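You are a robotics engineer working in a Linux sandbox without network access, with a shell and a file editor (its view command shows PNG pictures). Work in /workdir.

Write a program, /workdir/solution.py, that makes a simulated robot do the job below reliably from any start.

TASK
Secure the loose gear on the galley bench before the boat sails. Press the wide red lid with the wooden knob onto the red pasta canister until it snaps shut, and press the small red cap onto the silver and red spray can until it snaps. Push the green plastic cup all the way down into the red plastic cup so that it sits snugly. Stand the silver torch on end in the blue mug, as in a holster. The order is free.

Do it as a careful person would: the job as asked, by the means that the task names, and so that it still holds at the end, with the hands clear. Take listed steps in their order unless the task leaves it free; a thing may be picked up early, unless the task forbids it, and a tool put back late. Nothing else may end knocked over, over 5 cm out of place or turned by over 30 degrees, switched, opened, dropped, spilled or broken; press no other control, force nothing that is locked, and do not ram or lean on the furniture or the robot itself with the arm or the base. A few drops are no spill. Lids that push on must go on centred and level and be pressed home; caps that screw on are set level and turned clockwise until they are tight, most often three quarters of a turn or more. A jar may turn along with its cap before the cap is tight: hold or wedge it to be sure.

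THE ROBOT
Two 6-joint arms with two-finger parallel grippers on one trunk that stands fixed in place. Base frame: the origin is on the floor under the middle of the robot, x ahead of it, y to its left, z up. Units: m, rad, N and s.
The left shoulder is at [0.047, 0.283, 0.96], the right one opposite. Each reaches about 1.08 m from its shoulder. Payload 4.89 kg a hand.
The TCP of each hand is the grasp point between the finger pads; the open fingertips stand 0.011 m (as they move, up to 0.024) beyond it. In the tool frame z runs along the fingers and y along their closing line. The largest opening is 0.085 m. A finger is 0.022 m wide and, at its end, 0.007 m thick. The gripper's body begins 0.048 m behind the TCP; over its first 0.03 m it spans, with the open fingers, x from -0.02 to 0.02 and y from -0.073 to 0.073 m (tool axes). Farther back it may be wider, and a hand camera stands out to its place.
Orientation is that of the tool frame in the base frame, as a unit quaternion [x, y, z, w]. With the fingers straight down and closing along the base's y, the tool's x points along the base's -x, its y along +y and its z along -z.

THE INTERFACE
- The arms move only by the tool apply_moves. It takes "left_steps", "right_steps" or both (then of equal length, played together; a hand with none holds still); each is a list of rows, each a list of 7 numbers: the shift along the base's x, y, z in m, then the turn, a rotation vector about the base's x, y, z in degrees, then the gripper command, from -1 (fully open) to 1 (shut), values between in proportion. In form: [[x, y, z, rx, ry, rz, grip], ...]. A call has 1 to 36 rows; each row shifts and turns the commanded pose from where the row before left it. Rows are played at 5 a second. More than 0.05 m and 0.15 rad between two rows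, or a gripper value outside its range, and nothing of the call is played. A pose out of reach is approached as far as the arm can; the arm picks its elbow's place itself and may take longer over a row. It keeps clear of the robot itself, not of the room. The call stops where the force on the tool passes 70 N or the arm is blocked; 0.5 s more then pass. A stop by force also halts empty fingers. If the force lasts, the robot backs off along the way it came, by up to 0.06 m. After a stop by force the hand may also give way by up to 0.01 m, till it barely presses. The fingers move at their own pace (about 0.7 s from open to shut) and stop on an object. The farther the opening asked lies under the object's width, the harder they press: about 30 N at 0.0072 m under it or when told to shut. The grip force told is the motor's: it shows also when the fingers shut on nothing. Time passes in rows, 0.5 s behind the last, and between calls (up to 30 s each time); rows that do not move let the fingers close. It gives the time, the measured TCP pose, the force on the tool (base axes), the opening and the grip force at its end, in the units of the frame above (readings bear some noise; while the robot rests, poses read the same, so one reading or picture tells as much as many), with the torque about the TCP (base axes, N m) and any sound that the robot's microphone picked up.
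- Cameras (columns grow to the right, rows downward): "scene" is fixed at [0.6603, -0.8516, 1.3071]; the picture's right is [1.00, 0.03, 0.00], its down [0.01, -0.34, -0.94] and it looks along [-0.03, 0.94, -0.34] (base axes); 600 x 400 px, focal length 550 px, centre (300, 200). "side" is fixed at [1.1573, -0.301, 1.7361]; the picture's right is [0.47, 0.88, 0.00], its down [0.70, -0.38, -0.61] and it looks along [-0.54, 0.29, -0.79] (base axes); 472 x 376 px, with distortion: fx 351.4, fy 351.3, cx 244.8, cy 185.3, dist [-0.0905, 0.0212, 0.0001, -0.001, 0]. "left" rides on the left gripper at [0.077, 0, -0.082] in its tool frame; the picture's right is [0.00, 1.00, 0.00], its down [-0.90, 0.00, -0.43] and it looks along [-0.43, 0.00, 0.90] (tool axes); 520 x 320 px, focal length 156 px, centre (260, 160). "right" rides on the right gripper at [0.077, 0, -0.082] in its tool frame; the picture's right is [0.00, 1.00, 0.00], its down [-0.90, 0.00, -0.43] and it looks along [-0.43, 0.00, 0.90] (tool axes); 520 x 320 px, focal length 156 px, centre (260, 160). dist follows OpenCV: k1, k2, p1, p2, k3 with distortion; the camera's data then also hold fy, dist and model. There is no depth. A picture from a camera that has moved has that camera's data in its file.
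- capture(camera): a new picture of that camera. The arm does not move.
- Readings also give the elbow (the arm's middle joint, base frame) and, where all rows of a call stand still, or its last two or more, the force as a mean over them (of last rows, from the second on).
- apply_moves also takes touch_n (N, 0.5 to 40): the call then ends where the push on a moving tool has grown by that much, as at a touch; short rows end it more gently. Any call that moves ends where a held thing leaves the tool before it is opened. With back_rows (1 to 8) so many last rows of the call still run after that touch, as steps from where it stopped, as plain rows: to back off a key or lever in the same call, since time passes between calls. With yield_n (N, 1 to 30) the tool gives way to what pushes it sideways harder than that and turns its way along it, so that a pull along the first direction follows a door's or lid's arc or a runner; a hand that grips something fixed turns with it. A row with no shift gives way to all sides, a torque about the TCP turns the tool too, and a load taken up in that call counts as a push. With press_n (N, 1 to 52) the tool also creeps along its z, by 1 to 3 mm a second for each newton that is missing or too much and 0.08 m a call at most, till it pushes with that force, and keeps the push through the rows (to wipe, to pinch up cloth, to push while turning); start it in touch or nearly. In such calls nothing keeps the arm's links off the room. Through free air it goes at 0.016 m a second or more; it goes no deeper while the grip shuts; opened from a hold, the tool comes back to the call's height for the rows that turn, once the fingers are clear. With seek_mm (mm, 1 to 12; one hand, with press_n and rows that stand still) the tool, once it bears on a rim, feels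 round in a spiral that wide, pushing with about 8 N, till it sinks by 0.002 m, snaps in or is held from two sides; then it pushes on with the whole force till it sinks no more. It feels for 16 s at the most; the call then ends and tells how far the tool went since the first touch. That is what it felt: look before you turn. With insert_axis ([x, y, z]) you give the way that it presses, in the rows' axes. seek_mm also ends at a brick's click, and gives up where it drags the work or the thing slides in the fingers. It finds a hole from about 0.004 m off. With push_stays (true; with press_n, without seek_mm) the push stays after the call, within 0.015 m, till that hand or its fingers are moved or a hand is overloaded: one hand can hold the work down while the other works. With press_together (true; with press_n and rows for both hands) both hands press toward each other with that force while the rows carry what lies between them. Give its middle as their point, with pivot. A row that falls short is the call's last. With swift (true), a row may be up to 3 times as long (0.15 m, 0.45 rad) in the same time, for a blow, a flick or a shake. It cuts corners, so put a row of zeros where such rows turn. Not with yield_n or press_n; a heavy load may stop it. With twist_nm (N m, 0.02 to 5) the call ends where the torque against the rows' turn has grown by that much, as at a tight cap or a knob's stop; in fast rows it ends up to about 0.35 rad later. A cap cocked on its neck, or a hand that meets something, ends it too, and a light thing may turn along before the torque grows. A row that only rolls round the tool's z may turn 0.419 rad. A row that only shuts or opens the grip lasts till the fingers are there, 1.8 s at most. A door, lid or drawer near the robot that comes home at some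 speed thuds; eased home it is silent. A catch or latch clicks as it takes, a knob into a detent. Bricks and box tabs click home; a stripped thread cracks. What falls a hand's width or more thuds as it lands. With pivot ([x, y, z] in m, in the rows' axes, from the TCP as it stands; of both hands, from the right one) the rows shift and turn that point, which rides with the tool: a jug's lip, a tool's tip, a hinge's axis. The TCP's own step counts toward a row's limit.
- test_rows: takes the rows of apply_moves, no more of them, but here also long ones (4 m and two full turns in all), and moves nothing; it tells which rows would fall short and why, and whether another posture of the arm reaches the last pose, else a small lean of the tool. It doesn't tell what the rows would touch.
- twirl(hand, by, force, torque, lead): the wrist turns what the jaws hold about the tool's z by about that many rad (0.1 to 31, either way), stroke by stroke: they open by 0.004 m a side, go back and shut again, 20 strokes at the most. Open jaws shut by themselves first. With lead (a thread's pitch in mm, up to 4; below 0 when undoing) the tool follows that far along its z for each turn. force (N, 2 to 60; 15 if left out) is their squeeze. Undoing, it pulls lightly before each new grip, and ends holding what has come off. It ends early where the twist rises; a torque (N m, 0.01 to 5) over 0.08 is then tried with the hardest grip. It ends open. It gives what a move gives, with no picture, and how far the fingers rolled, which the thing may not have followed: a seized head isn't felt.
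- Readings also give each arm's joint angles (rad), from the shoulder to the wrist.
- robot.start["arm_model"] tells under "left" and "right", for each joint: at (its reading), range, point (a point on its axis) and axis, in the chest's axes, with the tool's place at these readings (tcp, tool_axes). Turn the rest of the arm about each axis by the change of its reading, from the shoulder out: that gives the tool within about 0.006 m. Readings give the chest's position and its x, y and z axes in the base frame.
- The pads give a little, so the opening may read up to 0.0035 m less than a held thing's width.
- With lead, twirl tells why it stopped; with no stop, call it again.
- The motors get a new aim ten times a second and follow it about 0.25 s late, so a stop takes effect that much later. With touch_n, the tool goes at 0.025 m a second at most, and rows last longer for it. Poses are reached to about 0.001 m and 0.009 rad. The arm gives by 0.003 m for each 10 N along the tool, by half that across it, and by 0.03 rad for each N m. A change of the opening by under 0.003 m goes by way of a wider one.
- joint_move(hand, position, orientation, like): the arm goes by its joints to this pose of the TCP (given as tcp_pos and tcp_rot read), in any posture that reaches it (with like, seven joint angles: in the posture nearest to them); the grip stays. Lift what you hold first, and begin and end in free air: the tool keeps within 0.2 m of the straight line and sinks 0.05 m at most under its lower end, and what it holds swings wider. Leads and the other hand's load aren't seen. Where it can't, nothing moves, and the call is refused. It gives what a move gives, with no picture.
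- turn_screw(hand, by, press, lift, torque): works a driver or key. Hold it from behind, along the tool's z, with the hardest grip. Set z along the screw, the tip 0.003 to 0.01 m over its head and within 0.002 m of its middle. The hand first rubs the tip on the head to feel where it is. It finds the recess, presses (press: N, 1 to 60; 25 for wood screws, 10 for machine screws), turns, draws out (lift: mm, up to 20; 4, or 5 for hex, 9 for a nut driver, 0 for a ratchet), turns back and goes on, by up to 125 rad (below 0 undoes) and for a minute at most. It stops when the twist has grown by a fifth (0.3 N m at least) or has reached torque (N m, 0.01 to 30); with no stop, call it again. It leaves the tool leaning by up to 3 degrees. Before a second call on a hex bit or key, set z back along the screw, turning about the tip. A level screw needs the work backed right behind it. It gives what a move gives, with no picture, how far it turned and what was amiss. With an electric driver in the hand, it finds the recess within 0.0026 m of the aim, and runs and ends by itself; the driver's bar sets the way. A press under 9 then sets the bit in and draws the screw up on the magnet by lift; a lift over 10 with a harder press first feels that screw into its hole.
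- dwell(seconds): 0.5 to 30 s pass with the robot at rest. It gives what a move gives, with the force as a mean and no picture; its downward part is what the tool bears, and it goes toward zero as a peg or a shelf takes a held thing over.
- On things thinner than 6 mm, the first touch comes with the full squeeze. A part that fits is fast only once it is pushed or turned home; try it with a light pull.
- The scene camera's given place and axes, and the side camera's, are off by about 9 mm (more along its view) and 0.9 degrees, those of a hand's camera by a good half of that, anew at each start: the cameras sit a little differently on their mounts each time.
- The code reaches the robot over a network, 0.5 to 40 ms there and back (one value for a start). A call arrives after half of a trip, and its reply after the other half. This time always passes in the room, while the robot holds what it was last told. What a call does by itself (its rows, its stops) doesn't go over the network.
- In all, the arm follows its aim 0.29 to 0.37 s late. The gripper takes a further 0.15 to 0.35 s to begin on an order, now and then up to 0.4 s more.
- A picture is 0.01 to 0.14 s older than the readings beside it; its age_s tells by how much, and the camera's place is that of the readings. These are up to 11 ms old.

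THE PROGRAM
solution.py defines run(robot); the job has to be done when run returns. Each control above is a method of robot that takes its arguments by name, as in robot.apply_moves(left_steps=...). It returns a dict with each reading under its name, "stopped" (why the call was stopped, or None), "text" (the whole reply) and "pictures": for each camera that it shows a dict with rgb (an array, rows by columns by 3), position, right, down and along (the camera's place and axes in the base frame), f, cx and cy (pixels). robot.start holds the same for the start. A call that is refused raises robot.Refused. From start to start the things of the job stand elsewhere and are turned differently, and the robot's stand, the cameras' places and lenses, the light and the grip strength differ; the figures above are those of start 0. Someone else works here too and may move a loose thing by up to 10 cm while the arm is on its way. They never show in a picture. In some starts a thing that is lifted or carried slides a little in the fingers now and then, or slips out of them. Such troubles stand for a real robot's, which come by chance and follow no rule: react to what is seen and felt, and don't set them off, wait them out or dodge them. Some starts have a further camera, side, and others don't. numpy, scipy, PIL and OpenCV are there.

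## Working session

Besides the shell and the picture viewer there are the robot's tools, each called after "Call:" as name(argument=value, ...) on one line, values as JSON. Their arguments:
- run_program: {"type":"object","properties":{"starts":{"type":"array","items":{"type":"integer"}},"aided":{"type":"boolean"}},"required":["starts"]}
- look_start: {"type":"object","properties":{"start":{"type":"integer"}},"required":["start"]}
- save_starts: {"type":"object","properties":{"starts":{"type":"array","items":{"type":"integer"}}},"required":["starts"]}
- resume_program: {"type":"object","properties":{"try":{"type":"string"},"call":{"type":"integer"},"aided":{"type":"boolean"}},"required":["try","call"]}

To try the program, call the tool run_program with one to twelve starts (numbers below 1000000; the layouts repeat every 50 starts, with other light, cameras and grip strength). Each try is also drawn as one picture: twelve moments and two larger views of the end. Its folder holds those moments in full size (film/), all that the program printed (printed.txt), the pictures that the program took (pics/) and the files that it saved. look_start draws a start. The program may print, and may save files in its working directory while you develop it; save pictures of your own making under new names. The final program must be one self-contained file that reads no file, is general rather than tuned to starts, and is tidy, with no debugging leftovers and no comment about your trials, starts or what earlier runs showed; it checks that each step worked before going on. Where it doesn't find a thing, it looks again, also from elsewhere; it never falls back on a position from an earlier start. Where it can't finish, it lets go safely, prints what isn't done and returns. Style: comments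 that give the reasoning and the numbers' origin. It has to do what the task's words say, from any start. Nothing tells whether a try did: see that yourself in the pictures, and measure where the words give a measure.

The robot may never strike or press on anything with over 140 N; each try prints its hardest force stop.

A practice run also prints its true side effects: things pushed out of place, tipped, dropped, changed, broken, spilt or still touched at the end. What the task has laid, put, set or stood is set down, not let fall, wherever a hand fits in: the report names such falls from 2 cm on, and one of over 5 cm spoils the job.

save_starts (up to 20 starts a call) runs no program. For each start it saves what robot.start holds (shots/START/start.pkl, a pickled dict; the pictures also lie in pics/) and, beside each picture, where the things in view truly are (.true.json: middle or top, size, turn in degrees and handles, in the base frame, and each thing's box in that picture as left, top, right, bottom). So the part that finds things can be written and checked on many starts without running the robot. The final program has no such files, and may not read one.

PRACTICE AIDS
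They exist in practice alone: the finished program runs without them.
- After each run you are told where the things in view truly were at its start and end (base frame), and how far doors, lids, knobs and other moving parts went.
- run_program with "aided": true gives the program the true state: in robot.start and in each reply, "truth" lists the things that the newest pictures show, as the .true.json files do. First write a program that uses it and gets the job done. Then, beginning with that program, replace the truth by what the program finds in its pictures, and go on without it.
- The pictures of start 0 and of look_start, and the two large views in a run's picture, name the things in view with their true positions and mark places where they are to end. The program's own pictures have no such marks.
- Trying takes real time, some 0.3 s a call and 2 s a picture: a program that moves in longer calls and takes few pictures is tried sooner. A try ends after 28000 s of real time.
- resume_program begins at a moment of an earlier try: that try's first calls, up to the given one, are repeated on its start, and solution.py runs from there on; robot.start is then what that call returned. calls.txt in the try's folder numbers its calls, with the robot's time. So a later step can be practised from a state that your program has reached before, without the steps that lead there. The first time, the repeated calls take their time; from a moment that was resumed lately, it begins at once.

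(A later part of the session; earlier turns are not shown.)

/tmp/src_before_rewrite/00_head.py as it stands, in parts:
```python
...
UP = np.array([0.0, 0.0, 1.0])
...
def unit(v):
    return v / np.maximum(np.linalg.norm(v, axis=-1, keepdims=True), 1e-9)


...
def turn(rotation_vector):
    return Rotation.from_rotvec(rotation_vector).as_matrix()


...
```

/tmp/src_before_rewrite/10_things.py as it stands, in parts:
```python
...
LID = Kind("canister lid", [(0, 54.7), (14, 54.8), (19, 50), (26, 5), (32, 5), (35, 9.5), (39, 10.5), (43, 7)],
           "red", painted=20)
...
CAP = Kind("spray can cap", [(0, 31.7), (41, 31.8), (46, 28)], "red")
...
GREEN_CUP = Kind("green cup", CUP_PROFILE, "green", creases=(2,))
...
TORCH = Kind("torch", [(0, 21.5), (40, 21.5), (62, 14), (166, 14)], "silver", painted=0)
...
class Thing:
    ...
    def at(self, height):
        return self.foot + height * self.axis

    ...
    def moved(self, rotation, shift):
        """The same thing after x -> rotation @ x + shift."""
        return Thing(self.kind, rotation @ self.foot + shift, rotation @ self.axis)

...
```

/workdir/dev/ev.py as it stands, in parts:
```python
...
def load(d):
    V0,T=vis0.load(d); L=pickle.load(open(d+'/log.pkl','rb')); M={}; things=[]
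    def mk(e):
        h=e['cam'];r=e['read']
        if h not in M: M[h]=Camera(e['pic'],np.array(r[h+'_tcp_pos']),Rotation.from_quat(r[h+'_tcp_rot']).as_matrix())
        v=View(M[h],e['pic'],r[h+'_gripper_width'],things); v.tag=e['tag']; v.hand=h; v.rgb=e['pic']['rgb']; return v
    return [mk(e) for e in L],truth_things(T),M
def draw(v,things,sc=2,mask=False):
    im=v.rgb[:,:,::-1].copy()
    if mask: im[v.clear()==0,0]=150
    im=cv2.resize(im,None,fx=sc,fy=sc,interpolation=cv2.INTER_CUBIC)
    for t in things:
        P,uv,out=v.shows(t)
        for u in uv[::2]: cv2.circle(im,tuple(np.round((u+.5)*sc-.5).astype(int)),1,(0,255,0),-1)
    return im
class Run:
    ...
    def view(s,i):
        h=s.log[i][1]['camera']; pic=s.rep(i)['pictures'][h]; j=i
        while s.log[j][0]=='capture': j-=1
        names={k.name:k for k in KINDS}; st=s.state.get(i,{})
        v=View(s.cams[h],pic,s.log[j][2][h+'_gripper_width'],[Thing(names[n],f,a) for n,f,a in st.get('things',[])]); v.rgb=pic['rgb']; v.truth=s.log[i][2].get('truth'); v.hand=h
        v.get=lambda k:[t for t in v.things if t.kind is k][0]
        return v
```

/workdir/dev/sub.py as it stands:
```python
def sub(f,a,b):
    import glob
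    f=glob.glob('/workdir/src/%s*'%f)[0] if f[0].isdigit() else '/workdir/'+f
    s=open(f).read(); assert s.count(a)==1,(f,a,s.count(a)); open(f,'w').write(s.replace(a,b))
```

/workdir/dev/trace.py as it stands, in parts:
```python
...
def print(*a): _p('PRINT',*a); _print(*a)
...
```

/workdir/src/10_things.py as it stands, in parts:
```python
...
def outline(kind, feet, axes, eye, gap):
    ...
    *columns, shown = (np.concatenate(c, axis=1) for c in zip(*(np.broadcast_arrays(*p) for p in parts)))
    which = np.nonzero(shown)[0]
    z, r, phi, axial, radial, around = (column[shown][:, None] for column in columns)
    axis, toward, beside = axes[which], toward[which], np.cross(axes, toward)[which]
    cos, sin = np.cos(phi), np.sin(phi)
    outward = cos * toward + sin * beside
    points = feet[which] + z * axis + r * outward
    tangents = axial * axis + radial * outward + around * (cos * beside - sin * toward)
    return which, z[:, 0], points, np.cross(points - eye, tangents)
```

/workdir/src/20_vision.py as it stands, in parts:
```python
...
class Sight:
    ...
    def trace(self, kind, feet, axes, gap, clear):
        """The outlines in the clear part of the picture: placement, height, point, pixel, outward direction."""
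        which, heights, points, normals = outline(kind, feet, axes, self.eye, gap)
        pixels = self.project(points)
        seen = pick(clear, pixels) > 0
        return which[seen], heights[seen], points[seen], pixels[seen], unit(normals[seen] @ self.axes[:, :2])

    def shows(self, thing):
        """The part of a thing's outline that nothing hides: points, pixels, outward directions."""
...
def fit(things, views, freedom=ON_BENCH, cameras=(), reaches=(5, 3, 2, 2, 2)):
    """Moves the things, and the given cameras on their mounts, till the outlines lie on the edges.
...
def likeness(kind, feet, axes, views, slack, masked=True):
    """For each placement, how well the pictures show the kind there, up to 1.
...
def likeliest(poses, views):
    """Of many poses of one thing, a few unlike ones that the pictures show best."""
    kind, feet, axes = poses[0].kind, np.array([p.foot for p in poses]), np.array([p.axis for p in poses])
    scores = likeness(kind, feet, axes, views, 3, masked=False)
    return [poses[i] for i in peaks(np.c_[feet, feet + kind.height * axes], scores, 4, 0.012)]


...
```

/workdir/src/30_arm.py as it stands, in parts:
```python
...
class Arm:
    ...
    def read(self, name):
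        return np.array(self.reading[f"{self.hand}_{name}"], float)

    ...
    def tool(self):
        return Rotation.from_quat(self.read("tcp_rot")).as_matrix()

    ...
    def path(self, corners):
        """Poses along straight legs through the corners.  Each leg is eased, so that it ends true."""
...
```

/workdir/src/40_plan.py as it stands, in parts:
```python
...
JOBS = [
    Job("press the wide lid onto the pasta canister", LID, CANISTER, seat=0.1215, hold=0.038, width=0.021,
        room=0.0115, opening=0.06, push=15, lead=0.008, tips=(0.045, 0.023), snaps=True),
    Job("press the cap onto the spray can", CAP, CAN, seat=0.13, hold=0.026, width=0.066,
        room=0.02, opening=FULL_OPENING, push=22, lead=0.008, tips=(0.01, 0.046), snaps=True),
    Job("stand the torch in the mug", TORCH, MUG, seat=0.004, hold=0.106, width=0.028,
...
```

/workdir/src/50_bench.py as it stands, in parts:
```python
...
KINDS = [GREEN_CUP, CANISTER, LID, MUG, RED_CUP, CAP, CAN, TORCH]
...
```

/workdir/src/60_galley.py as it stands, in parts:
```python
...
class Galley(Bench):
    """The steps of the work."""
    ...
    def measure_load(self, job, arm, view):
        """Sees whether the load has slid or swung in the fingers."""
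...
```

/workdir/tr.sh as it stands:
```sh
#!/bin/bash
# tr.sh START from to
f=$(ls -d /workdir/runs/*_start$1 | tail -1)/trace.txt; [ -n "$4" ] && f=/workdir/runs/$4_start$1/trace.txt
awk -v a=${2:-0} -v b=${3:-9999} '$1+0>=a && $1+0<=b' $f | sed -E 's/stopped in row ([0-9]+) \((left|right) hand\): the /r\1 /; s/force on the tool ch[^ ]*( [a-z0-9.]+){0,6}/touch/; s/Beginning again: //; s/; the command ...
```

```bash
cd /workdir && ./sum.py && ./tr.sh 214 | tail -70
```

```text
041_start213 | 22:lid/R snap T[-0.9 -0. 0.4] | 50:cap/L snap T[-2. -0.4 1.2] | 74:torch/L T[-6.9 -0.4 1.] | 100:cup/L T[-3.4 -0.4 1.3] | 285.0s cpu 39
041_start214 | 22:lid/R snap T[-0.7 0.1 2.6] | 51:cap/L snap T[-0.8 -0.1 1.] | 78:torch/L <83:torch is not where it was.> | 92:torch/L T[-0.6 0.4 -1.1] | 120:cup/L F[10.1 10.7 1.9] | 151:cup/L <164:red cup is not where it was.> thud <177:red cup is not to be seen.> <188:red cup is not to be seen.> <199:red cup is not to be seen.> <210:red cup is not to be seen.> <221:red cup is not to be seen.> <232:red cup is not to be seen.> SETDOWN SETDOWN <248:Not done: push green cup into red cup.> | 561.0s cpu 64
041_start215 | 22:lid/R snap T[-0.1 0.2 1.9] | 46:cap/L snap T[-0.6 -0.5 0.5] | 71:torch/R T[2.8 -6.1 -1.8] | 97:cup/L T[-1.8 -0.6 0.6] | 288.5s cpu 41
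041_start216 | 22:lid/R snap T[-0.3 0.7 2.] | 51:cap/L snap T[-0.8 -0.2 0.2] | 76:torch/L T[-2.8 1.7 -1.] | 105:cup/L T[-2.8 0.4 0.9] | 292.4s cpu 40
041_start217 | 22:lid/R <33:held thing left tool> | 43:lid/R snap T[-0.4 0.2 1.4] | 68:cap/L snap T[-0.6 -0.3 0.5] | 92:torch/L SETDOWN | 110:torch/L <120:torch has slipped out of fingers.> | 130:torch/L T[2.6 -3.2 -0.] | 159:cup/L T[-1.5 0.5 0.3] | 388.6s cpu 52
041_start218 | 22:lid/R snap T[-0. 0.3 1.6] | 49:cap/L snap T[-0.5 -0.5 0.5] | 74:torch/L <79:torch is not where it was.> | 89:torch/L T[-2.3 1.5 -1.] | 112:cup/R T[-2.8 0.3 0.5] | 318.0s cpu 45
041_start219 | 22:lid/R snap T[-0.1 0. 2.2] | 45:cap/L snap T[-0.7 0.2 0.4] | 68:torch/R T[-1.4 -2.5 -2.3] | 95:cup/R T[-1.4 0.6 1.2] | 281.8s cpu 41
 55 142.2 confirm cap at [660 431 883] err [0.2 0.9 0 ] tilt 0.0/0 n 94 sup 1.00
 57 145.6 confirm cap at [660 431 883] err [0.1 0.9 0 ] tilt 0.0/0 n 98 sup 1.00
 59 149.1 confirm cap at [660 431 883] err [-0.3 0.8 0 ] tilt 0.0/0 n 92 sup 0.97
 62 152.9 load cap at [660 431 907] err [-0.2 0.1 0.3] tilt 0.1/0 held [0.1 -0 26.5] seen [0.3 0.8 -0.7] 0.69 alt 0.69 [0.3 0.8 -0.7] w 0.0647
 64 157.8 load cap at [686 206 1069] err [-0.5 -0.1 -0.4] tilt 0.3/0 held [0.1 -0 26.5] seen [0.3 0.8 -0.8] 0.65 alt 0.65 [0.3 0.8 -0.8] w 0.0647
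 64 157.8 confirm spray can at [685 205 940] err [0.3 1 -0.5] tilt 0.0/0 n 141 sup 0.83
 72 173.0 move left 22 z 1.0163 F [-0.3, -1.7, 1.8] w 0.0647 snap r17 touch
 72 173.0 letgo [685.1 205.2 1016.3] [-10.3 -0 ] foot-goal [-0.2 0.3 -0.2] f 38.2
 78 181.2 inspect cap at [685 206 1014] err [-0.2 0.6 1 ] tilt 1.1/0 [0 0 1] 0.80
 78 181.2 covering 0.96
 78 181.2 inspect True [-0.8 -0.1 1 ]
 78 181.2 TAKE torch left [545.4 -3.8 886.2] [-94.6 0 ]
 81 189.3 confirm torch at [546 18 879] err [0.3 -1.8 -3 ] tilt 93.4/0 n 144 sup 0.90
 83 192.7 PRINT the torch is not where it was.
 92 219.7 find torch at [623 87 879] err [2.1 2.9 -3 ] tilt 93.4/0 [-0.3 -1 -0.1] 0.58
 92 219.7 find torch at [620 76 879] err [-1.1 -7.9 -3 ] tilt 93.4/0 [-0.3 -1 -0.1] 0.47
 92 219.7 find torch at [645 135 879] err [23.7 50.7 -3 ] tilt 93.4/0 [-0.4 -0.9 -0.1] 0.37
 92 219.7 find torch at [643 134 879] err [21.5 49.9 -3 ] tilt 93.4/0 [-0.3 -0.9 -0.1] 0.38
 92 219.7 TAKE torch left [615.8 60.4 888.6] [-105.4 -22.5]
 95 228.4 confirm torch at [625 86 879] err [3.7 2.4 -3 ] tilt 93.4/0 n 146 sup 0.65
 97 232.0 confirm torch at [625 87 879] err [3.8 2.7 -3 ] tilt 93.4/0 n 146 sup 0.61
 99 235.4 confirm torch at [624 87 879] err [3.3 3.1 -3 ] tilt 93.4/0 n 128 sup 0.60
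103 241.0 load torch at [623 86 943] err [0.5 1.6 1.1] tilt 91.1/1 held [99.4 -2 45.6] seen [-0 0 -0] 0.48 alt 0.44 [-23.7 0.7 23.9] w 0.0299
105 247.7 load torch at [485 -45 1097] err [0 0.2 2.9] tilt 0.3/91 held [94.1 -1.4 44.8] seen [5 0.2 -2.2] 0.55 alt 0.65 [-0 -0 -0] w 0.0299
105 247.7 confirm blue mug at [642 -128 899] err [1.9 -1.3 35 ] tilt 0.0/None n 126 sup 0.84
107 250.9 load torch at [642 -127 1080] err [-0.4 -0.1 4 ] tilt 0.6/91 held [94.1 -1.4 44.8] seen [0.2 0.8 1.4] 0.57 alt 0.57 [0.2 0.8 1.4] w 0.0299
107 250.9 confirm blue mug at [642 -128 899] err [1.9 -1.3 35 ] tilt 0.0/None n 16 sup 0.90
114 264.9 move left 2.5 z 0.9715 F [-0.5, -0.1, 0.0] w 0.0299 r7 touch 
114 264.9 letgo [640.4 -121 971.5] [-69.8 69 ] foot-goal [-0.3 -0.9 3.6] f 35.9
120 277.0 inspect torch at [640 -129 946] err [-0.7 -1.9 -0.1] tilt 1.1/93 [0 -0 1] 0.58
120 277.0 covering 1.00
120 277.0 inspect True [-0.6 0.4 -1.1]
120 277.0 TAKE green cup left [783.6 234.6 952 ] [330 -15]
123 284.1 confirm green cup at [784 235 910] err [1.8 1.6 -1 ] tilt 0.0/1 n 76 sup 0.96
125 287.6 confirm green cup at [784 234 910] err [1.8 1.4 -1 ] tilt 0.0/1 n 148 sup 0.86
127 290.6 confirm green cup at [784 235 910] err [2.1 1.6 -1 ] tilt 0.0/1 n 139 sup 0.79
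131 295.5 load green cup at [783 236 937] err [-0.3 1.2 1.1] tilt 1.9/1 held [-19.6 -1.6 87.5] seen [0 -0 0] 0.71 alt 0.71 [-0 0 0] w 0.0731
134 306.2 load green cup at [705 98 1045] err [1.8 -0 0.3] tilt 1.7/2 held [-19.6 -1.6 87.5] seen [0.1 -2.3 -0.4] 0.47 alt 0.47 [0.1 -2.3 -0.4] w 0.0731
134 306.2 confirm red cup at [806 37 910] err [0.1 1.3 -0 ] tilt 0.0/0 n 160 sup 0.93
136 309.1 load green cup at [802 35 1050] err [-3 -2.2 16.2] tilt 6.1/2 held [-24.7 -2.4 70.5] seen [0.7 -1.2 15.5] 0.49 alt 0.70 [-0 0 -0] w 0.0731
136 309.1 confirm red cup at [806 37 910] err [0.1 1.3 -0 ] tilt 0.0/0 n 28 sup 0.87
141 318.4 move left 4 z 0.9984 F [0.1, 0.2, 0.3] w 0.0731 r14 touch
142 321.7 move left 18 z 0.9977 F [0.0, -0.4, 1.8] w 0.0731 r14 touch
142 321.7 letgo [806 34.4 997.7] [-150.1 -20.1] foot-goal [-0.3 -0.4 18.5] f 37.7
148 334.6 inspect green cup at [818 48 956] err [-1.4 0.1 1.4] tilt 1.5/0 [0 0 1] 0.61
148 334.6 covering 0.81
148 334.6 inspect False [10.1 10.7 1.9]
151 339.2 TAKE green cup left [818.7 48.3 998.4] [347.2 15 ]
154 343.9 confirm green cup at [817 48 956] err [-1.5 0.2 1.4] tilt 1.5/0 n 126 sup 0.95
156 347.4 confirm green cup at [817 48 956] err [-1.6 0.3 1.4] tilt 1.5/0 n 127 sup 0.95
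158 350.3 confirm green cup at [817 48 956] err [-1.6 0.4 1.4] tilt 1.5/0 n 110 sup 0.93
162 355.7 load green cup at [824 47 1035] err [5.9 -0.8 -2.5] tilt 25.2/0 held [-3.6 -0.3 94.2] seen [6.8 0.4 -6.2] 0.41 alt 0.56 [-0 0 0] w 0.0735
164 362.4 load green cup at [706 85 1045] err [-1.4 4.3 -5.2] tilt 0.2/25 held [-3.6 -0.3 94.2] seen [-0.9 -0.1 -0.5] 0.56 alt 0.47 [3.8 -0.2 -17.6] w 0.0735
164 362.4 PRINT the red cup is not where it was.
172 380.3 move left None z 1.1638 F [-0.4, -0.5, -0.4] w 0.0735 thud None
177 391.7 PRINT the red cup is not to be seen.
188 418.0 PRINT the red cup is not to be seen.
199 445.2 PRINT the red cup is not to be seen.
210 472.9 PRINT the red cup is not to be seen.
221 500.0 PRINT the red cup is not to be seen.
232 526.1 PRINT the red cup is not to be seen.
235 530.1 SETDOWN [660 110 910] [0 0 1]
237 533.3 load green cup at [664 112 976] err [-0.2 0.7 0.9] tilt 24.1/24 held [22.1 -1.7 88.6] seen [-3.2 1.8 2.9] 0.14 alt 0.36 [0 -0 0] w 0.0735
240 538.3 SETDOWN [660 110 910] [0 0 1]
243 548.6 load green cup at [660 110 969] err [-0.4 -1.2 0.6] tilt 0.7/1 held [22.1 -1.7 88.6] seen [-1.3 1.1 -0.2] 0.56 alt 0.56 [-1.4 1.1 -0.1] w 0.0735
245 551.0 load green cup at [660 111 936] err [-0.1 -1.8 0.7] tilt 0.3/1 held [22.1 -1.7 88.6] seen [-1.3 1.2 -0.1] 0.58 alt 0.59 [-1.3 1.2 -0 ] w 0.0735
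246 555.6 move left 2.5 z 0.9523 F [0.9, -1.1, -0.6] w 0.0735 r19 touch
246 555.6 letgo [658.1 112.4 952.3] [59.8 13.7] foot-goal [-0.8 1.1 1 ] f 37.4
248 558.4 PRINT Not done: push the green cup into the red cup.
250 561.0 cpu 64 rss 252
```

View /workdir/runs/041_start214/film.png

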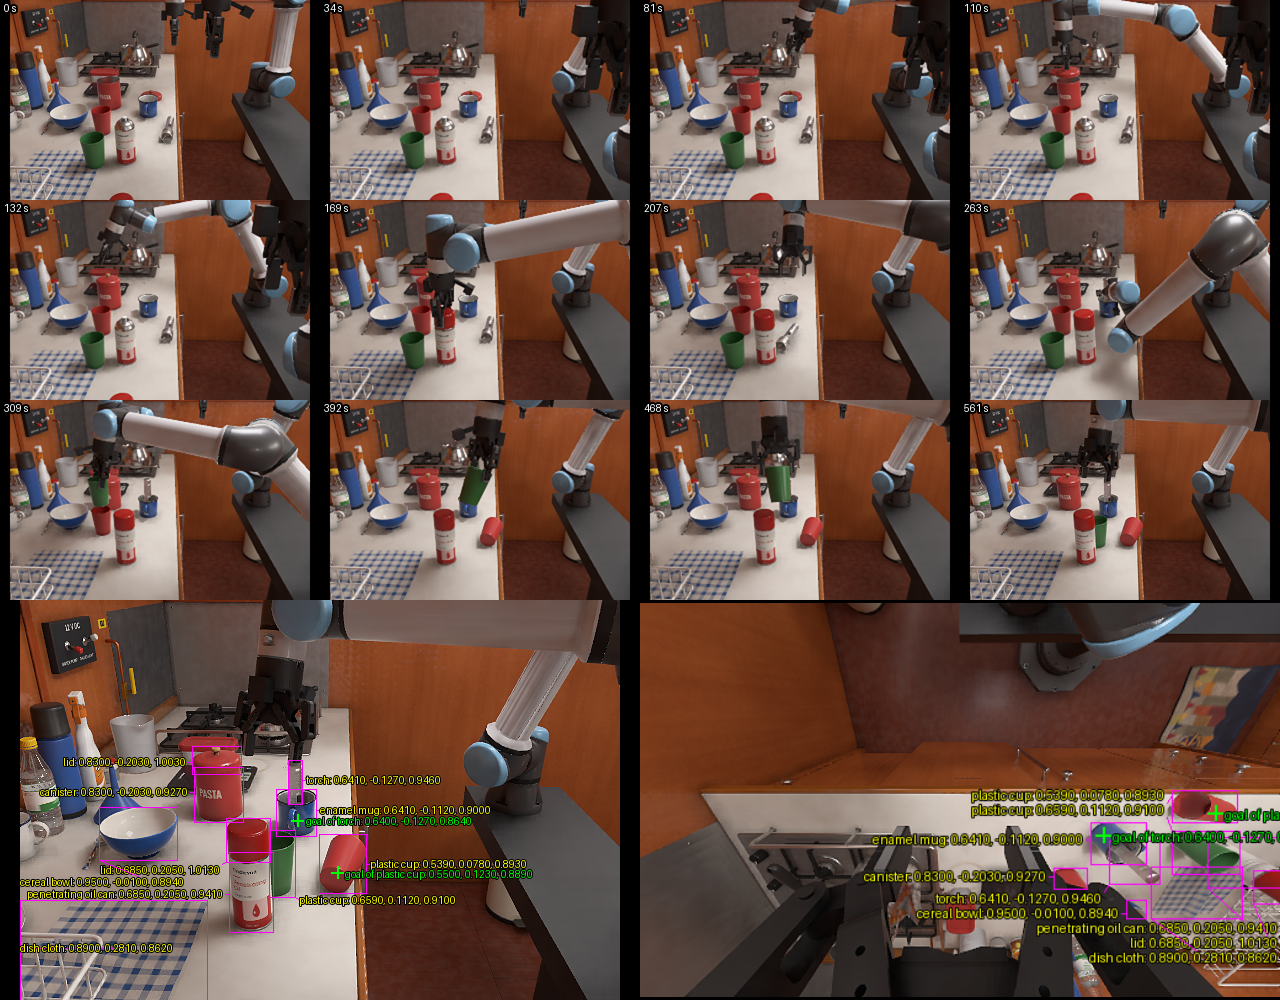

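```bash
cd /workdir && cat show.py dev/ev.py && python3 show.py 041_start214:134,136,146,148
```

```text
exec(open('/workdir/dev/ev.py').read())
ims=[]
for a in sys.argv[1:]:
    d,calls=a.split(':'); R=Run(d)
    for c in calls.split(','):
        v=R.view(int(c)); im=draw(v,v.things,1.2); cv2.putText(im,d+':'+c,(5,20),0,.6,(255,255,0),2); ims.append(im)
N=3 if len(ims)>4 else 2
while len(ims)%N and len(ims)>1: ims.append(ims[0]*0)
cv2.imwrite('/workdir/v/c.png',np.vstack([np.hstack(ims[i:i+N]) for i in range(0,len(ims),N)]))
import sys,glob,pickle,time,copy,warnings,numpy as np
exec(''.join(open(f).read() for f in sorted(glob.glob('/workdir/src/*.py'))))
np.set_printoptions(precision=2,suppress=True,linewidth=200)
sys.path.insert(0,'/workdir/dev'); import vis0
K=dict(green=GREEN_CUP,canister=CANISTER,lid=LID,mug=MUG,red=RED_CUP,cap=CAP,can=CAN,torch=TORCH)
def truth_things(T): return {k:laid(TORCH,p,p[2]+np.pi) if k=='torch' else Thing(K[k],np.append(p[:2],BENCH),UP) for k,p in T.items()}
def load(d):
    V0,T=vis0.load(d); L=pickle.load(open(d+'/log.pkl','rb')); M={}; things=[]
    def mk(e):
        h=e['cam'];r=e['read']
        if h not in M: M[h]=Camera(e['pic'],np.array(r[h+'_tcp_pos']),Rotation.from_quat(r[h+'_tcp_rot']).as_matrix())
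        v=View(M[h],e['pic'],r[h+'_gripper_width'],things); v.tag=e['tag']; v.hand=h; v.rgb=e['pic']['rgb']; return v
    return [mk(e) for e in L],truth_things(T),M
def draw(v,things,sc=2,mask=False):
    im=v.rgb[:,:,::-1].copy()
    if mask: im[v.clear()==0,0]=150
    im=cv2.resize(im,None,fx=sc,fy=sc,interpolation=cv2.INTER_CUBIC)
    for t in things:
        P,uv,out=v.shows(t)
        for u in uv[::2]: cv2.circle(im,tuple(np.round((u+.5)*sc-.5).astype(int)),1,(0,255,0),-1)
    return im
class Run:
    def __init__(s,d):
        d=sorted(glob.glob('/workdir/runs/'+d+'*'))[-1]; s.log=pickle.load(open(d+'/log.pkl','rb')); s.state={}
        if isinstance(s.log,tuple): s.log,s.state=s.log
        r=s.rep(0); s.cams={h:Camera(r['pictures'][h],np.array(r[h+'_tcp_pos']),Rotation.from_quat(r[h+'_tcp_rot']).as_matrix()) for h in HANDS}
        if s.state:
            for st in s.state.values(): s.cams[st['hand']].error=st['err'].copy()
    def rep(s,i):
        r=dict(s.log[i][2])
        if r.get('pictures'): r['pictures']={c:{**p,'rgb':cv2.imdecode(p['rgb'],1)} for c,p in r['pictures'].items()}
        return r
    def view(s,i):
        h=s.log[i][1]['camera']; pic=s.rep(i)['pictures'][h]; j=i
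        while s.log[j][0]=='capture': j-=1
        names={k.name:k for k in KINDS}; st=s.state.get(i,{})
        v=View(s.cams[h],pic,s.log[j][2][h+'_gripper_width'],[Thing(names[n],f,a) for n,f,a in st.get('things',[])]); v.rgb=pic['rgb']; v.truth=s.log[i][2].get('truth'); v.hand=h
        v.get=lambda k:[t for t in v.things if t.kind is k][0]
        return v
```

View /workdir/v/c.png

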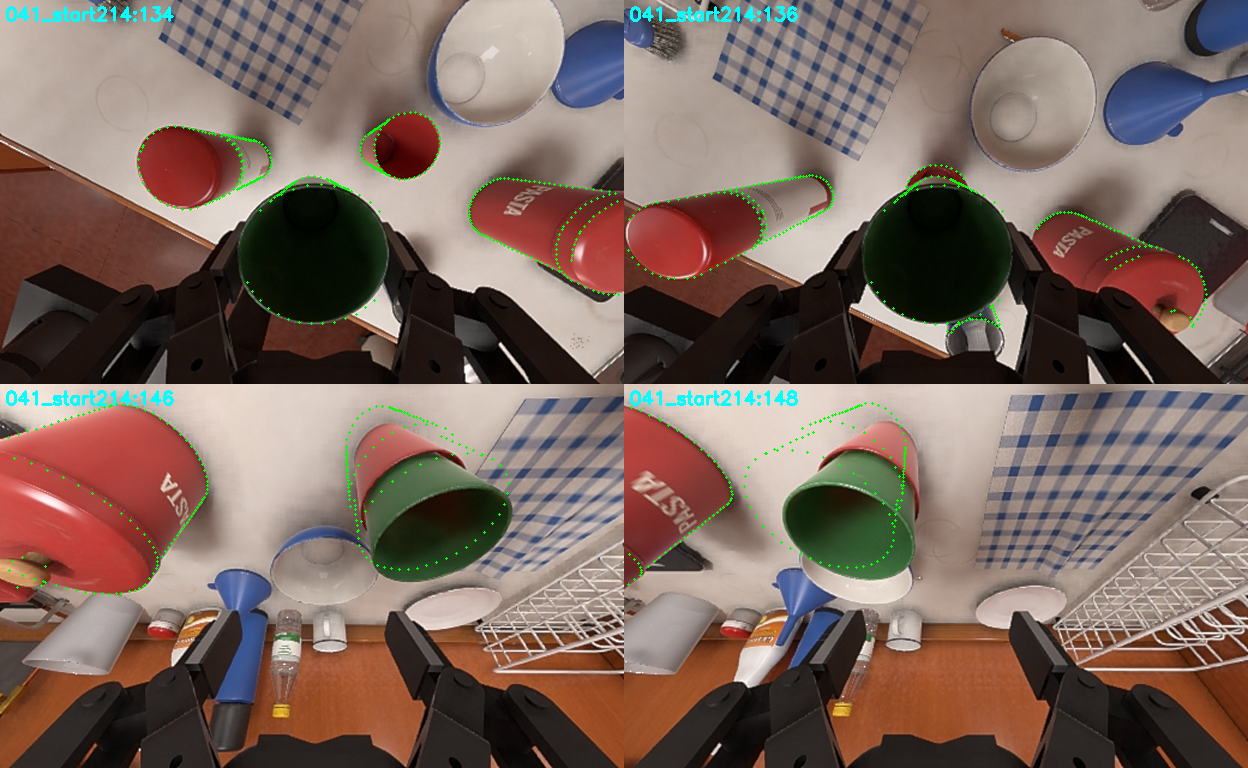

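```bash
cd /workdir && cat > /tmp/a.py <<'E'
exec(open('/workdir/dev/ev.py').read())
R=Run('041_start214'); ims=[]
for c in (131,134,136):
    v=R.view(c); load=v.get(GREEN_CUP); x,y,z=v.tool.T; tcp=v.tcp
    freedom = block_diag([0.004 * x, 0.001 * y, 0.004 * z], [0.01 * x, 0.06 * y, 0.01 * z])
    swings = [turn(angle * y) for angle in np.radians(np.arange(-42, 43, 6))]
    slides = [aside * np.cross(y, UP) - down * UP for aside, down in product((-0.008, 0, 0.008), np.arange(-0.015, 0.066, 0.005))]
    poses = [load.moved(swing, tcp - swing @ tcp + slide) for swing, slide in product(swings, slides)]
    for cand in [load]+likeliest(poses,[v])[:2]:
        (t,sup),=fit([cand],[v],freedom); look=likeness(t.kind,t.foot[None],t.axis[None],[v],2,masked=False)[0]
        print(c,(t.middle-load.middle)@v.tool*1000,(t.at(.1)-load.at(.1))@v.tool*1000,t.axis,'sup %.2f look %.2f'%(sup,look))
        im=draw(v,[t],3)[380:880,500:1060]; ims.append(np.clip((im/255.)**.5*255,0,255).astype(np.uint8))
cv2.imwrite('/workdir/v/c.png',np.vstack([np.hstack(ims[i:i+3]) for i in (0,3,6)])[::1,::1])
for i in range(136,146): 
    n,kw,r=R.log[i]
    if n=='apply_moves': print(i,r['left_tcp_pos'],r['left_wrist_force'],r['left_ft_torque'],r['left_gripper_width'],r.get('heard'),len(kw['left_steps']),kw.get('touch_n'))
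E
python3 /tmp/a.py
```

```text
131 [ 2.6719 -0.2244 -1.6131] [ 1.5922  1.1585 -1.8702] [0.0313 0.0109 0.9994] sup 1.00 look 0.50
131 [ 2.6719 -0.2244 -1.6131] [ 1.5922  1.1585 -1.8702] [0.0313 0.0109 0.9994] sup 1.00 look 0.50
131 [-1.386   0.043  -0.7606] [1.9019 0.2477 0.2517] [-0.0592  0.036   0.9976] sup 0.99 look 0.46
134 [ 0.0729 -2.317  -0.3992] [ 0.6895 -2.482  -0.246 ] [ 0.0254 -0.0158  0.9996] sup 0.99 look 0.22
134 [  4.858   -1.9626 -13.7153] [  5.3193  -2.0821 -13.6014] [ 0.023  -0.0182  0.9996] sup 0.92 look 0.14
134 [ 0.0729 -2.317  -0.3992] [ 0.6895 -2.482  -0.246 ] [ 0.0254 -0.0158  0.9996] sup 0.99 look 0.22
136 [ 0.5316 -2.275  -0.1095] [ 0.9203 -2.4247 -0.0158] [ 0.022  -0.0204  0.9996] sup 0.98 look 0.23
136 [ -0.487  -1.295 -15.545] [  4.6668  -1.601  -13.9773] [0.1065 0.0324 0.9938] sup 0.50 look 0.24
136 [-15.2568   0.9591  23.8325] [-9.7512  1.141  25.5447] [0.1179 0.0278 0.9926] sup 0.29 look 0.11
137 [0.807, 0.0344, 1.0597] [0.1, 0.4, -0.9] [-0.02, 0.0, 0.01] 0.0731 None 4 None
138 [0.8069, 0.0359, 1.0481] [0.4, 0.1, 6.5] [0.17, -0.07, 0.03] 0.0731 None 4 None
139 [0.8072, 0.0347, 1.0407] [0.4, 0.7, -0.3] [-0.01, -0.03, -0.01] 0.0731 None 4 None
140 [0.8058, 0.0356, 1.0449] [0.0, -0.8, -0.3] [-0.02, 0.04, 0.01] 0.0731 None 4 None
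141 [0.8066, 0.0349, 0.9984] [0.1, 0.2, 0.3] [0.02, 0.03, 0.01] 0.0731 None 16 4
142 [0.806, 0.0344, 0.9977] [0.0, -0.4, 1.8] [0.06, 0.01, 0.04] 0.0731 None 32 18
143 [0.8059, 0.0357, 0.9967] [-0.7, -0.6, -0.3] [0.04, 0.0, -0.03] 0.085 None 1 None
144 [0.8068, 0.0356, 1.0556] [-0.1, 0.8, -0.1] [0.01, -0.01, -0.01] 0.085 None 5 None
145 [0.8397, -0.0254, 1.0544] [0.2, -0.2, 0.1] [0.02, 0.01, -0.01] 0.085 None 34 None
```

View /workdir/v/c.png

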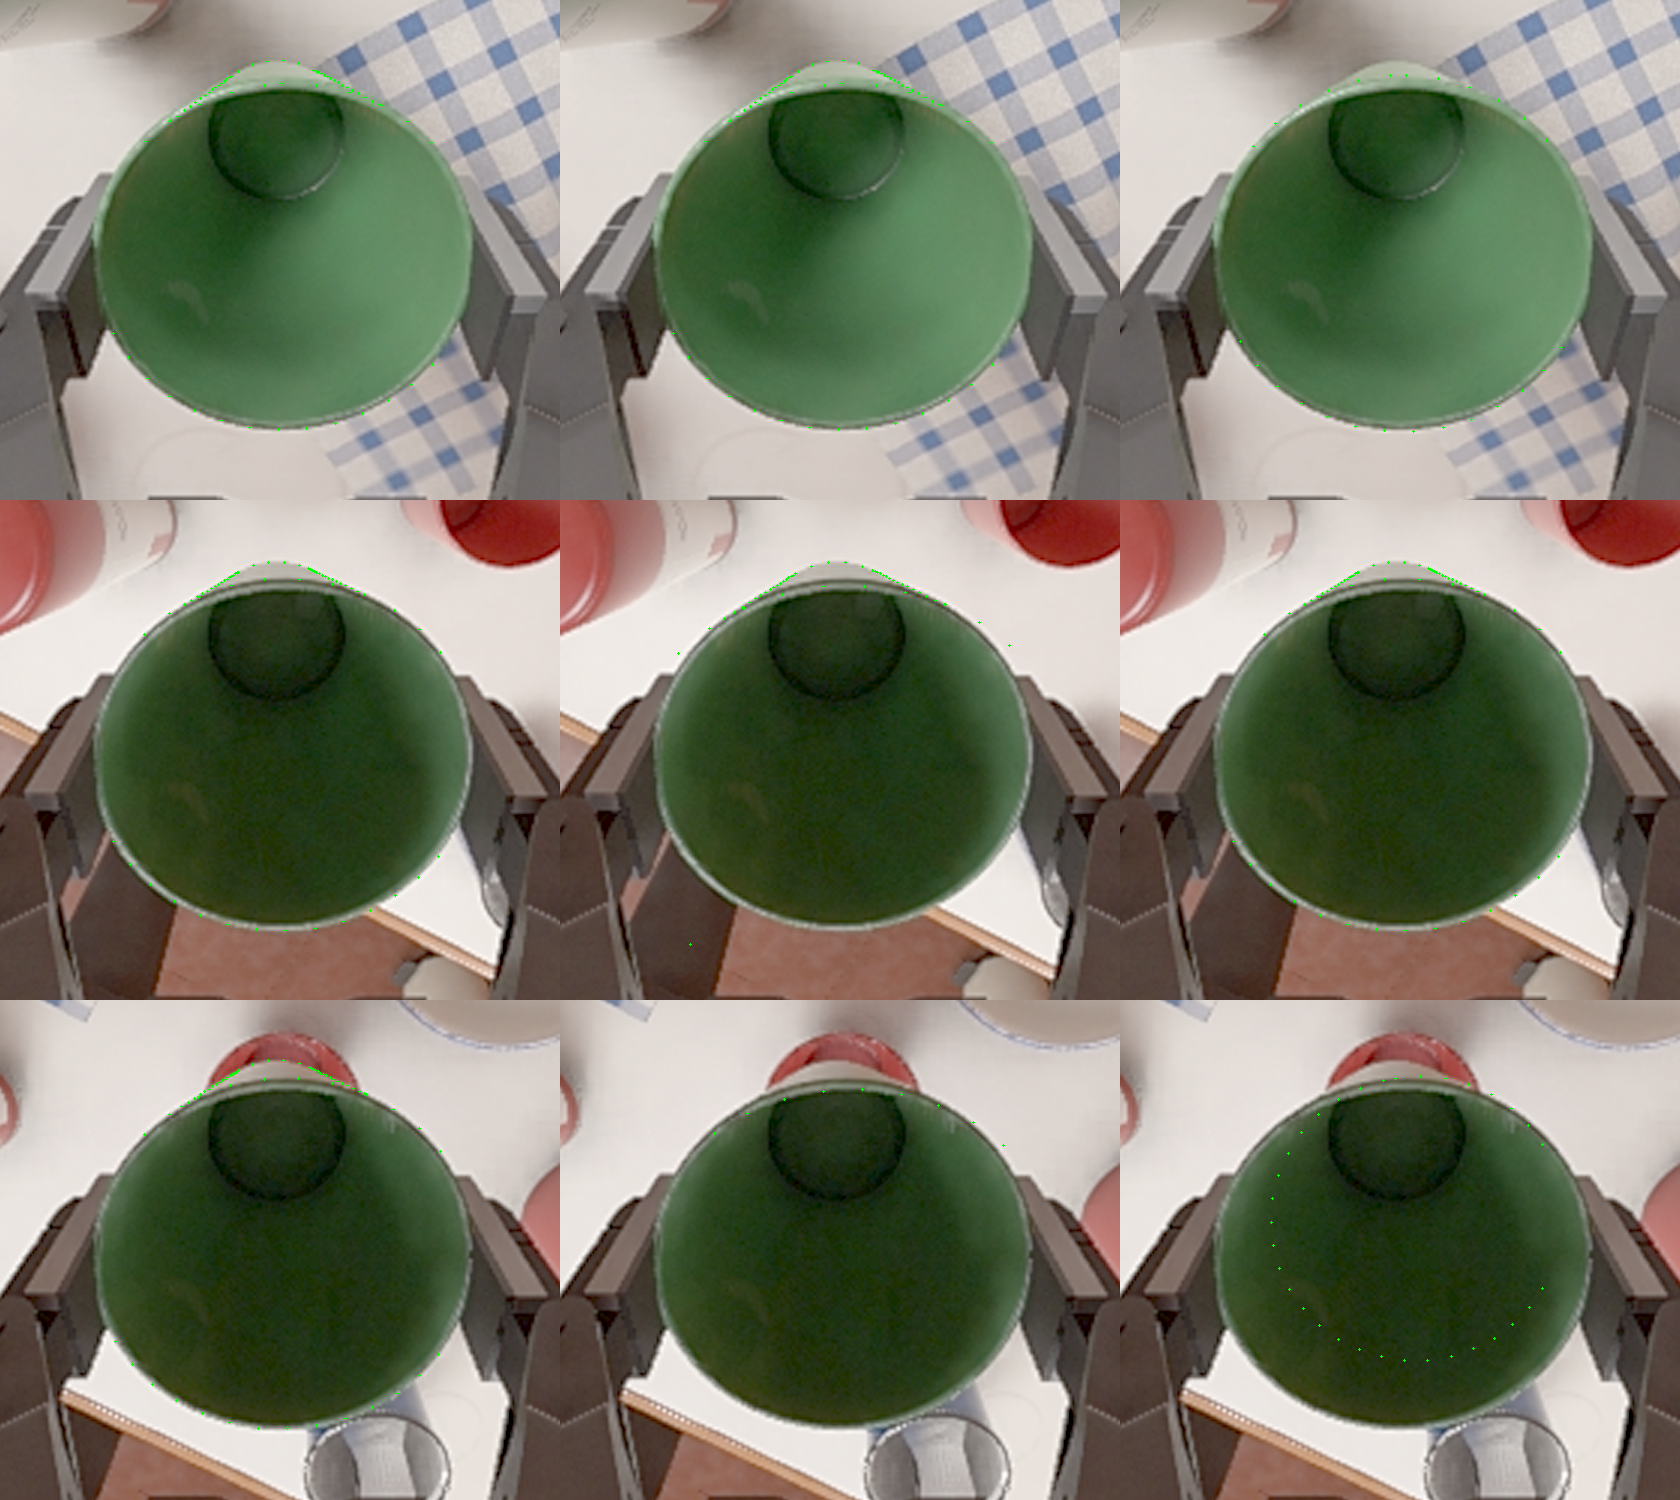

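```bash
cd /workdir && cat > /tmp/a.py <<'E'
exec(open('/workdir/dev/ev.py').read())
R=Run('041_start214'); ims=[]
for c in (136,):
    v=R.view(c); load=v.get(GREEN_CUP); x,y,z=v.tool.T; tcp=v.tcp
    freedom = block_diag([0.004 * x, 0.001 * y, 0.004 * z], [0.01 * x, 0.06 * y, 0.01 * z])
    swings = [turn(angle * y) for angle in np.radians(np.arange(-42, 43, 6))]
    slides = [aside * np.cross(y, UP) - down * UP for aside, down in product((-0.008, 0, 0.008), np.arange(-0.015, 0.066, 0.005))]
    poses = [load.moved(swing, tcp - swing @ tcp + slide) for swing, slide in product(swings, slides)]
    for cand in [load]+likeliest(poses,[v]):
        (t,sup),=fit([cand],[v],freedom); look=likeness(t.kind,t.foot[None],t.axis[None],[v],2,masked=False)[0]
        print(c,(t.middle-load.middle)@v.tool*1000,(t.at(.1)-load.at(.1))@v.tool*1000,t.axis,'sup %.2f look %.2f n %d'%(sup,look,len(v.shows(t)[0])))
        im=draw(v,[t],3,mask=True)[380:880,500:1060]; ims.append(np.clip((im/255.)**.5*255,0,255).astype(np.uint8))
ims.append(ims[0]*0)
cv2.imwrite('/workdir/v/c.png',np.vstack([np.hstack(ims[i:i+3]) for i in (0,3)])[::1,::1])
E
python3 /tmp/a.py
```

```text
136 [ 0.5316 -2.275  -0.1095] [ 0.9203 -2.4247 -0.0158] [ 0.022  -0.0204  0.9996] sup 0.98 look 0.23 n 124
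136 [ -0.487  -1.295 -15.545] [  4.6668  -1.601  -13.9773] [0.1065 0.0324 0.9938] sup 0.50 look 0.24 n 18
136 [-15.2568   0.9591  23.8325] [-9.7512  1.141  25.5447] [0.1179 0.0278 0.9926] sup 0.29 look 0.11 n 65
136 [ 0.5316 -2.275  -0.1095] [ 0.9203 -2.4247 -0.0158] [ 0.022  -0.0204  0.9996] sup 0.98 look 0.23 n 124
136 [-20.3742  -1.3656 -26.174 ] [ 9.2799 -1.5435 -5.2651] [0.5987 0.3166 0.7357] sup 0.87 look 0.21 n 26
```

```bash
cd /workdir && ls runs | tail -42 | tr '\n' ' ' && nproc && cat > /tmp/ml.py <<'E'
import sys,os
os.environ['OMP_NUM_THREADS']='1'; os.environ['OPENBLAS_NUM_THREADS']='1'
exec(open('/workdir/dev/ev.py').read())
cv2.setNumThreads(1)
def true_of(T,kind,near):
    best=None
    for t in T or []:
        n=t['name']
        ok={LID:n=='lid' and max(t['size'])>.1 and t['size'][0]<.12,CAP:n=='lid' and abs(t['size'][0]-.066)<.003,TORCH:n=='torch',GREEN_CUP:n=='plastic cup'}[kind]
        if ok:
            c=np.array(t['centre'] if 'centre' in t else t['top'])
            if best is None or np.linalg.norm(c-near)<np.linalg.norm(best[0]-near): best=c,t.get('tilt')
    return best
class A:
    def hold(s,t): s.load=t
def one(d):
    R=Run(os.path.basename(d)); out=[]; names={k.name:k for k in KINDS}
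    g=globals(); b0=g['best_of']; B=[]
    def bo(*a,**k):
        r=b0(*a,**k); B.append(r); return r
    g['best_of']=bo
    for c,st in R.state.items():
        if not st['held']: continue
        v=R.view(c); k=names[st['held']]; job=[j for j in JOBS if j.kind is k][0]
        a=A(); a.load=prior=v.get(k); a.tool=v.tool; a.tcp=v.tcp; a.opening=v.opening
        tr=true_of(v.truth,k,prior.middle)
        if not tr or np.linalg.norm(tr[0]-prior.middle)>.06: continue
        try: Galley.measure_load(None,job,a,v)
        except Trouble: continue
        out.append((os.path.basename(d),c,k.name,(prior.middle-tr[0])*1000,(a.load.middle-tr[0])*1000,B[-2][1],B[-1][1],a.load is not prior,B[-1][0] and np.linalg.norm(B[-1][0].middle-tr[0])*1000))
    g['best_of']=b0
    return out
if __name__=='__main__':
    from multiprocessing import Pool
    ds=[d for d in sorted(glob.glob('/workdir/runs/*')) if os.path.basename(d)[:3]>='030' and os.path.exists(d+'/trace.txt') and os.path.exists(d+'/log.pkl') and 'start2' in d]
    res=sum(Pool(os.cpu_count()).map(one,ds,1),[])
    for k in ('canister lid','spray can cap','torch','green cup'):
        r=[x for x in res if x[2]==k]; e=np.array([np.linalg.norm(x[4]) for x in r])
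        good=[x for x in r if np.linalg.norm(x[3])<5]
        print(k,len(r),'err pct',np.percentile(e,[50,90,99]),'sure',np.percentile([x[5] for x in good],[0,5,50]),'false rival lead',np.sort([x[6]-x[5] for x in good if x[8] and x[8]>7])[-4:])
        for x in r:
            if np.linalg.norm(x[4])>6 or np.linalg.norm(x[3])>6: print('   ',x[0],x[1],x[3].round(1),x[4].round(1),'%.2f %.2f'%x[5:7],x[7])
E
time python3 /tmp/ml.py
```

```text
017_start124 018_start124 019_start124 020_start124 021_start124 022_start124 023_start124 024_start124 025_start144 026_start107 027_start144 028_start144 029_start107 030_start144 031_start144 032_start201 032_start202 032_start203 032_start204 032_start205 032_start206 033_start200 033_start207 033_start208 033_start209 033_start210 033_start211 033_start212 034_start200 035_start200 036_start200 037_start144 038_start144 039_start144 040_start144 041_start213 041_start214 041_start215 041_start216 041_start217 041_start218 041_start219 2
canister lid 78 err pct [0.9093 1.448  2.1102] sure [0.6486 0.6612 0.7472] false rival lead []
    033_start210 33 [1.  0.1 8. ] [0.5 0.  1.9] 0.79 0.79 True
spray can cap 54 err pct [0.8899 1.3905 2.011 ] sure [0.4292 0.5053 0.6744] false rival lead [-0.0164]
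torch 63 err pct [3.8754 6.3448 8.8036] sure [0.4876 0.5425 0.6105] false rival lead [-0.0007  0.0101  0.0143  0.0349]
    032_start201 90 [-3.2  1.1 -3.5] [-3.1 -0.1 -5.6] 0.60 0.68 True
    032_start202 89 [-0.8  1.1  4.5] [-3.   0.1  5.5] 0.55 0.59 True
    033_start207 143 [-0.6  2.6 -2.9] [-2.1  2.1 -6.5] 0.55 0.56 True
    033_start207 145 [-3.7  6.   2.7] [-3.7  6.   2.7] 0.54 0.58 False
    033_start207 147 [-3.3  6.3  3.3] [-1.5 -1.3  3.3] 0.54 0.64 True
    033_start208 94 [-3.2 -1.  -3.5] [-2.4 -2.4 -5.2] 0.57 0.60 True
    033_start208 97 [2.4 4.5 3. ] [3.7 5.8 2.4] 0.55 0.55 True
    033_start208 99 [2.9 6.  2.4] [6.7 8.5 1.5] 0.51 0.54 True
    033_start210 93 [1.8 0.2 2. ] [ 5.3 -2.9  1.6] 0.60 0.63 True
    041_start216 89 [ 2.8 -0.8  3.3] [ 6.2 -1.1  1.8] 0.66 0.69 True
    041_start216 91 [ 6.4 -0.9  2.5] [ 6.4 -0.9  2.5] 0.63 0.64 False
green cup 118 err pct [1.6326 3.4164 7.2965] sure [0.1843 0.2577 0.6164] false rival lead [-0.1138  0.0107  0.0509  0.067 ]
    033_start207 247 [ 2.4  0.6 -0.4] [ 1.1 -5.4  4.3] 0.54 0.43 True
    033_start207 256 [ 0.6 -1.9 -0.1] [-5.2 -0.2  3.9] 0.49 0.54 True
    033_start207 258 [ 1.4  0.4 -0.8] [-1.4 -6.2  5. ] 0.43 0.44 True
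    033_start207 260 [-1.5 -0.9 -0.2] [-2.   4.6  5.4] 0.43 0.45 True
    041_start214 162 [-1.5  1.1  1. ] [ 5.9 -0.8 -2.5] 0.41 0.56 True
    041_start214 164 [-1.4  4.3 -5.2] [-1.4  4.3 -5.2] 0.56 0.47 False
    041_start214 169 [-0.7  4.7 -4.9] [-0.7  4.7 -4.9] 0.56 0.46 False
    041_start214 171 [ 4.2  0.2 -5.2] [ 4.2  0.2 -5.2] 0.63 0.63 False
    041_start214 173 [ 1.2  3.9 -5.5] [0.1 0.3 0.8] 0.13 0.67 True
    041_start214 175 [ 1.  -3.6 -5. ] [-0.7  1.9  1.5] 0.11 0.63 True
    041_start214 177 [-3.  -2.1 -5.3] [0.9 1.7 1.2] 0.19 0.38 True
    041_start214 182 [ 3.7  0.  -5.5] [-0.9  0.7  0.7] 0.19 0.73 True
    041_start214 184 [ 0.8  4.  -4.6] [-0.3  0.6  1.5] 0.13 0.65 True
    041_start214 186 [ 1.8 -3.8 -4.6] [-0.1  1.5  1.2] 0.13 0.64 True
    041_start214 188 [-3.6 -2.1 -4.7] [-0.2  1.3  1.9] 0.16 0.37 True
    041_start214 197 [ 0.9 -3.5 -5.1] [-0.5  1.7  0.9] 0.12 0.62 True
    041_start214 199 [-2.6 -2.  -5.5] [0.5 1.2 1.1] 0.18 0.39 True
    041_start214 204 [ 3.9  0.6 -5.4] [-0.4  1.2  0.8] 0.15 0.72 True
    041_start214 208 [ 1.4 -3.3 -5.3] [0.3 1.9 1. ] 0.25 0.63 True
    041_start214 215 [ 3.7  0.7 -5.3] [-0.4  1.2  0.8] 0.17 0.71 True
    041_start214 217 [ 1.1  3.2 -5.2] [0.3 0.  0.9] 0.22 0.63 True
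    041_start214 237 [-3.4 -1.7 -4.9] [-0.2  0.7  0.9] 0.14 0.36 True
    041_start219 108 [ -0.8  -0.2 -11.1] [-2.  -0.8  0.7] 0.39 0.59 True
real	0m49.945s
user	1m36.761s
sys	0m0.885s
```

```bash
cd /workdir && cp -r src /tmp/src_041 && python3 - <<'E'
exec(open('/workdir/dev/sub.py').read())
sub('10','''    return which, z[:, 0], points, np.cross(points - eye, tangents)
''','''    normals = np.cross(unit(points - eye), unit(tangents))
    # A line that runs along the sight is short in the picture, so its points are thinned out.
    kept = np.arange(len(points)) * 0.618 % 1 < 2 * np.linalg.norm(normals, axis=1)
    return which[kept], z[kept, 0], points[kept], normals[kept]


''')
E
time python3 /tmp/ml.py | cut -c1-150
```

```text
canister lid 78 err pct [0.9093 1.448  2.1102] sure [0.6414 0.6599 0.7415] false rival lead []
    033_start210 33 [1.  0.1 8. ] [0.5 0.  1.9] 0.78 0.78 True
spray can cap 54 err pct [0.8899 1.3905 2.011 ] sure [0.4292 0.5053 0.6744] false rival lead []
torch 63 err pct [3.9495 6.3976 8.7992] sure [0.5039 0.534  0.6126] false rival lead [-0.0122  0.0055  0.0147  0.0376]
    032_start201 90 [-3.2  1.1 -3.5] [-3.1 -0.  -5.6] 0.60 0.68 True
    032_start202 89 [-0.8  1.1  4.5] [-3.   0.1  5.6] 0.55 0.59 True
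    033_start207 143 [-0.6  2.6 -2.9] [-2.1  2.1 -6.5] 0.55 0.56 True
    033_start207 145 [-3.7  6.   2.7] [-3.7  6.   2.7] 0.53 0.56 False
    033_start207 147 [-3.3  6.3  3.3] [-1.7 -0.9  4. ] 0.53 0.62 True
    033_start208 94 [-3.2 -1.  -3.5] [-2.5 -2.4 -5. ] 0.57 0.60 True
    033_start208 97 [2.4 4.5 3. ] [3.3 5.6 2.7] 0.54 0.54 True
    033_start208 99 [2.9 6.  2.4] [6.6 8.5 1.5] 0.50 0.53 True
    033_start210 93 [1.8 0.2 2. ] [ 5.3 -2.9  1.6] 0.60 0.60 True
    041_start216 89 [ 2.8 -0.8  3.3] [ 6.2 -1.1  1.9] 0.65 0.69 True
    041_start216 91 [ 6.4 -0.9  2.5] [ 6.4 -0.9  2.5] 0.62 0.62 False
green cup 118 err pct [1.6319 3.0285 6.7743] sure [0.2002 0.2926 0.6138] false rival lead [0.0163 0.0364 0.0556]
    033_start207 247 [ 2.4  0.6 -0.4] [ 0.4 -5.   4.1] 0.46 0.43 True
    033_start207 258 [ 1.4  0.4 -0.8] [-1.3 -5.2  3.9] 0.40 0.44 True
    033_start207 260 [-1.5 -0.9 -0.2] [-2.2  3.9  4.9] 0.38 0.46 True
    041_start214 164 [-1.4  4.3 -5.2] [-1.4  4.3 -5.2] 0.34 0.30 False
    041_start214 169 [-0.7  4.7 -4.9] [-0.7  4.7 -4.9] 0.41 0.36 False
    041_start214 171 [ 4.2  0.2 -5.2] [ 4.2  0.2 -5.2] 0.37 0.38 False
    041_start214 173 [ 1.2  3.9 -5.5] [0.1 0.3 0.8] 0.19 0.67 True
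    041_start214 175 [ 1.  -3.6 -5. ] [-0.7  1.9  1.5] 0.19 0.63 True
    041_start214 177 [-3.  -2.1 -5.3] [0.9 1.7 1.2] 0.20 0.38 True
    041_start214 182 [ 3.7  0.  -5.5] [-0.9  0.7  0.7] 0.15 0.73 True
    041_start214 184 [ 0.8  4.  -4.6] [-0.3  0.6  1.5] 0.19 0.65 True
    041_start214 186 [ 1.8 -3.8 -4.6] [-0.1  1.5  1.1] 0.23 0.64 True
    041_start214 188 [-3.6 -2.1 -4.7] [-0.2  1.3  1.9] 0.22 0.37 True
    041_start214 197 [ 0.9 -3.5 -5.1] [-0.5  1.7  0.9] 0.17 0.62 True
    041_start214 199 [-2.6 -2.  -5.5] [0.5 1.2 1.1] 0.19 0.39 True
    041_start214 204 [ 3.9  0.6 -5.4] [-0.4  1.2  0.8] 0.20 0.72 True
    041_start214 208 [ 1.4 -3.3 -5.3] [0.3 1.9 0.9] 0.17 0.63 True
    041_start214 215 [ 3.7  0.7 -5.3] [-0.4  1.2  0.8] 0.19 0.71 True
    041_start214 217 [ 1.1  3.2 -5.2] [0.3 0.  0.9] 0.22 0.63 True
    041_start214 237 [-3.4 -1.7 -4.9] [-0.4  0.6  1. ] 0.19 0.36 True
    041_start219 108 [ -0.8  -0.2 -11.1] [-2.  -0.8  0.7] 0.39 0.59 True
real	0m55.923s
user	1m48.577s
sys	0m0.898s
```

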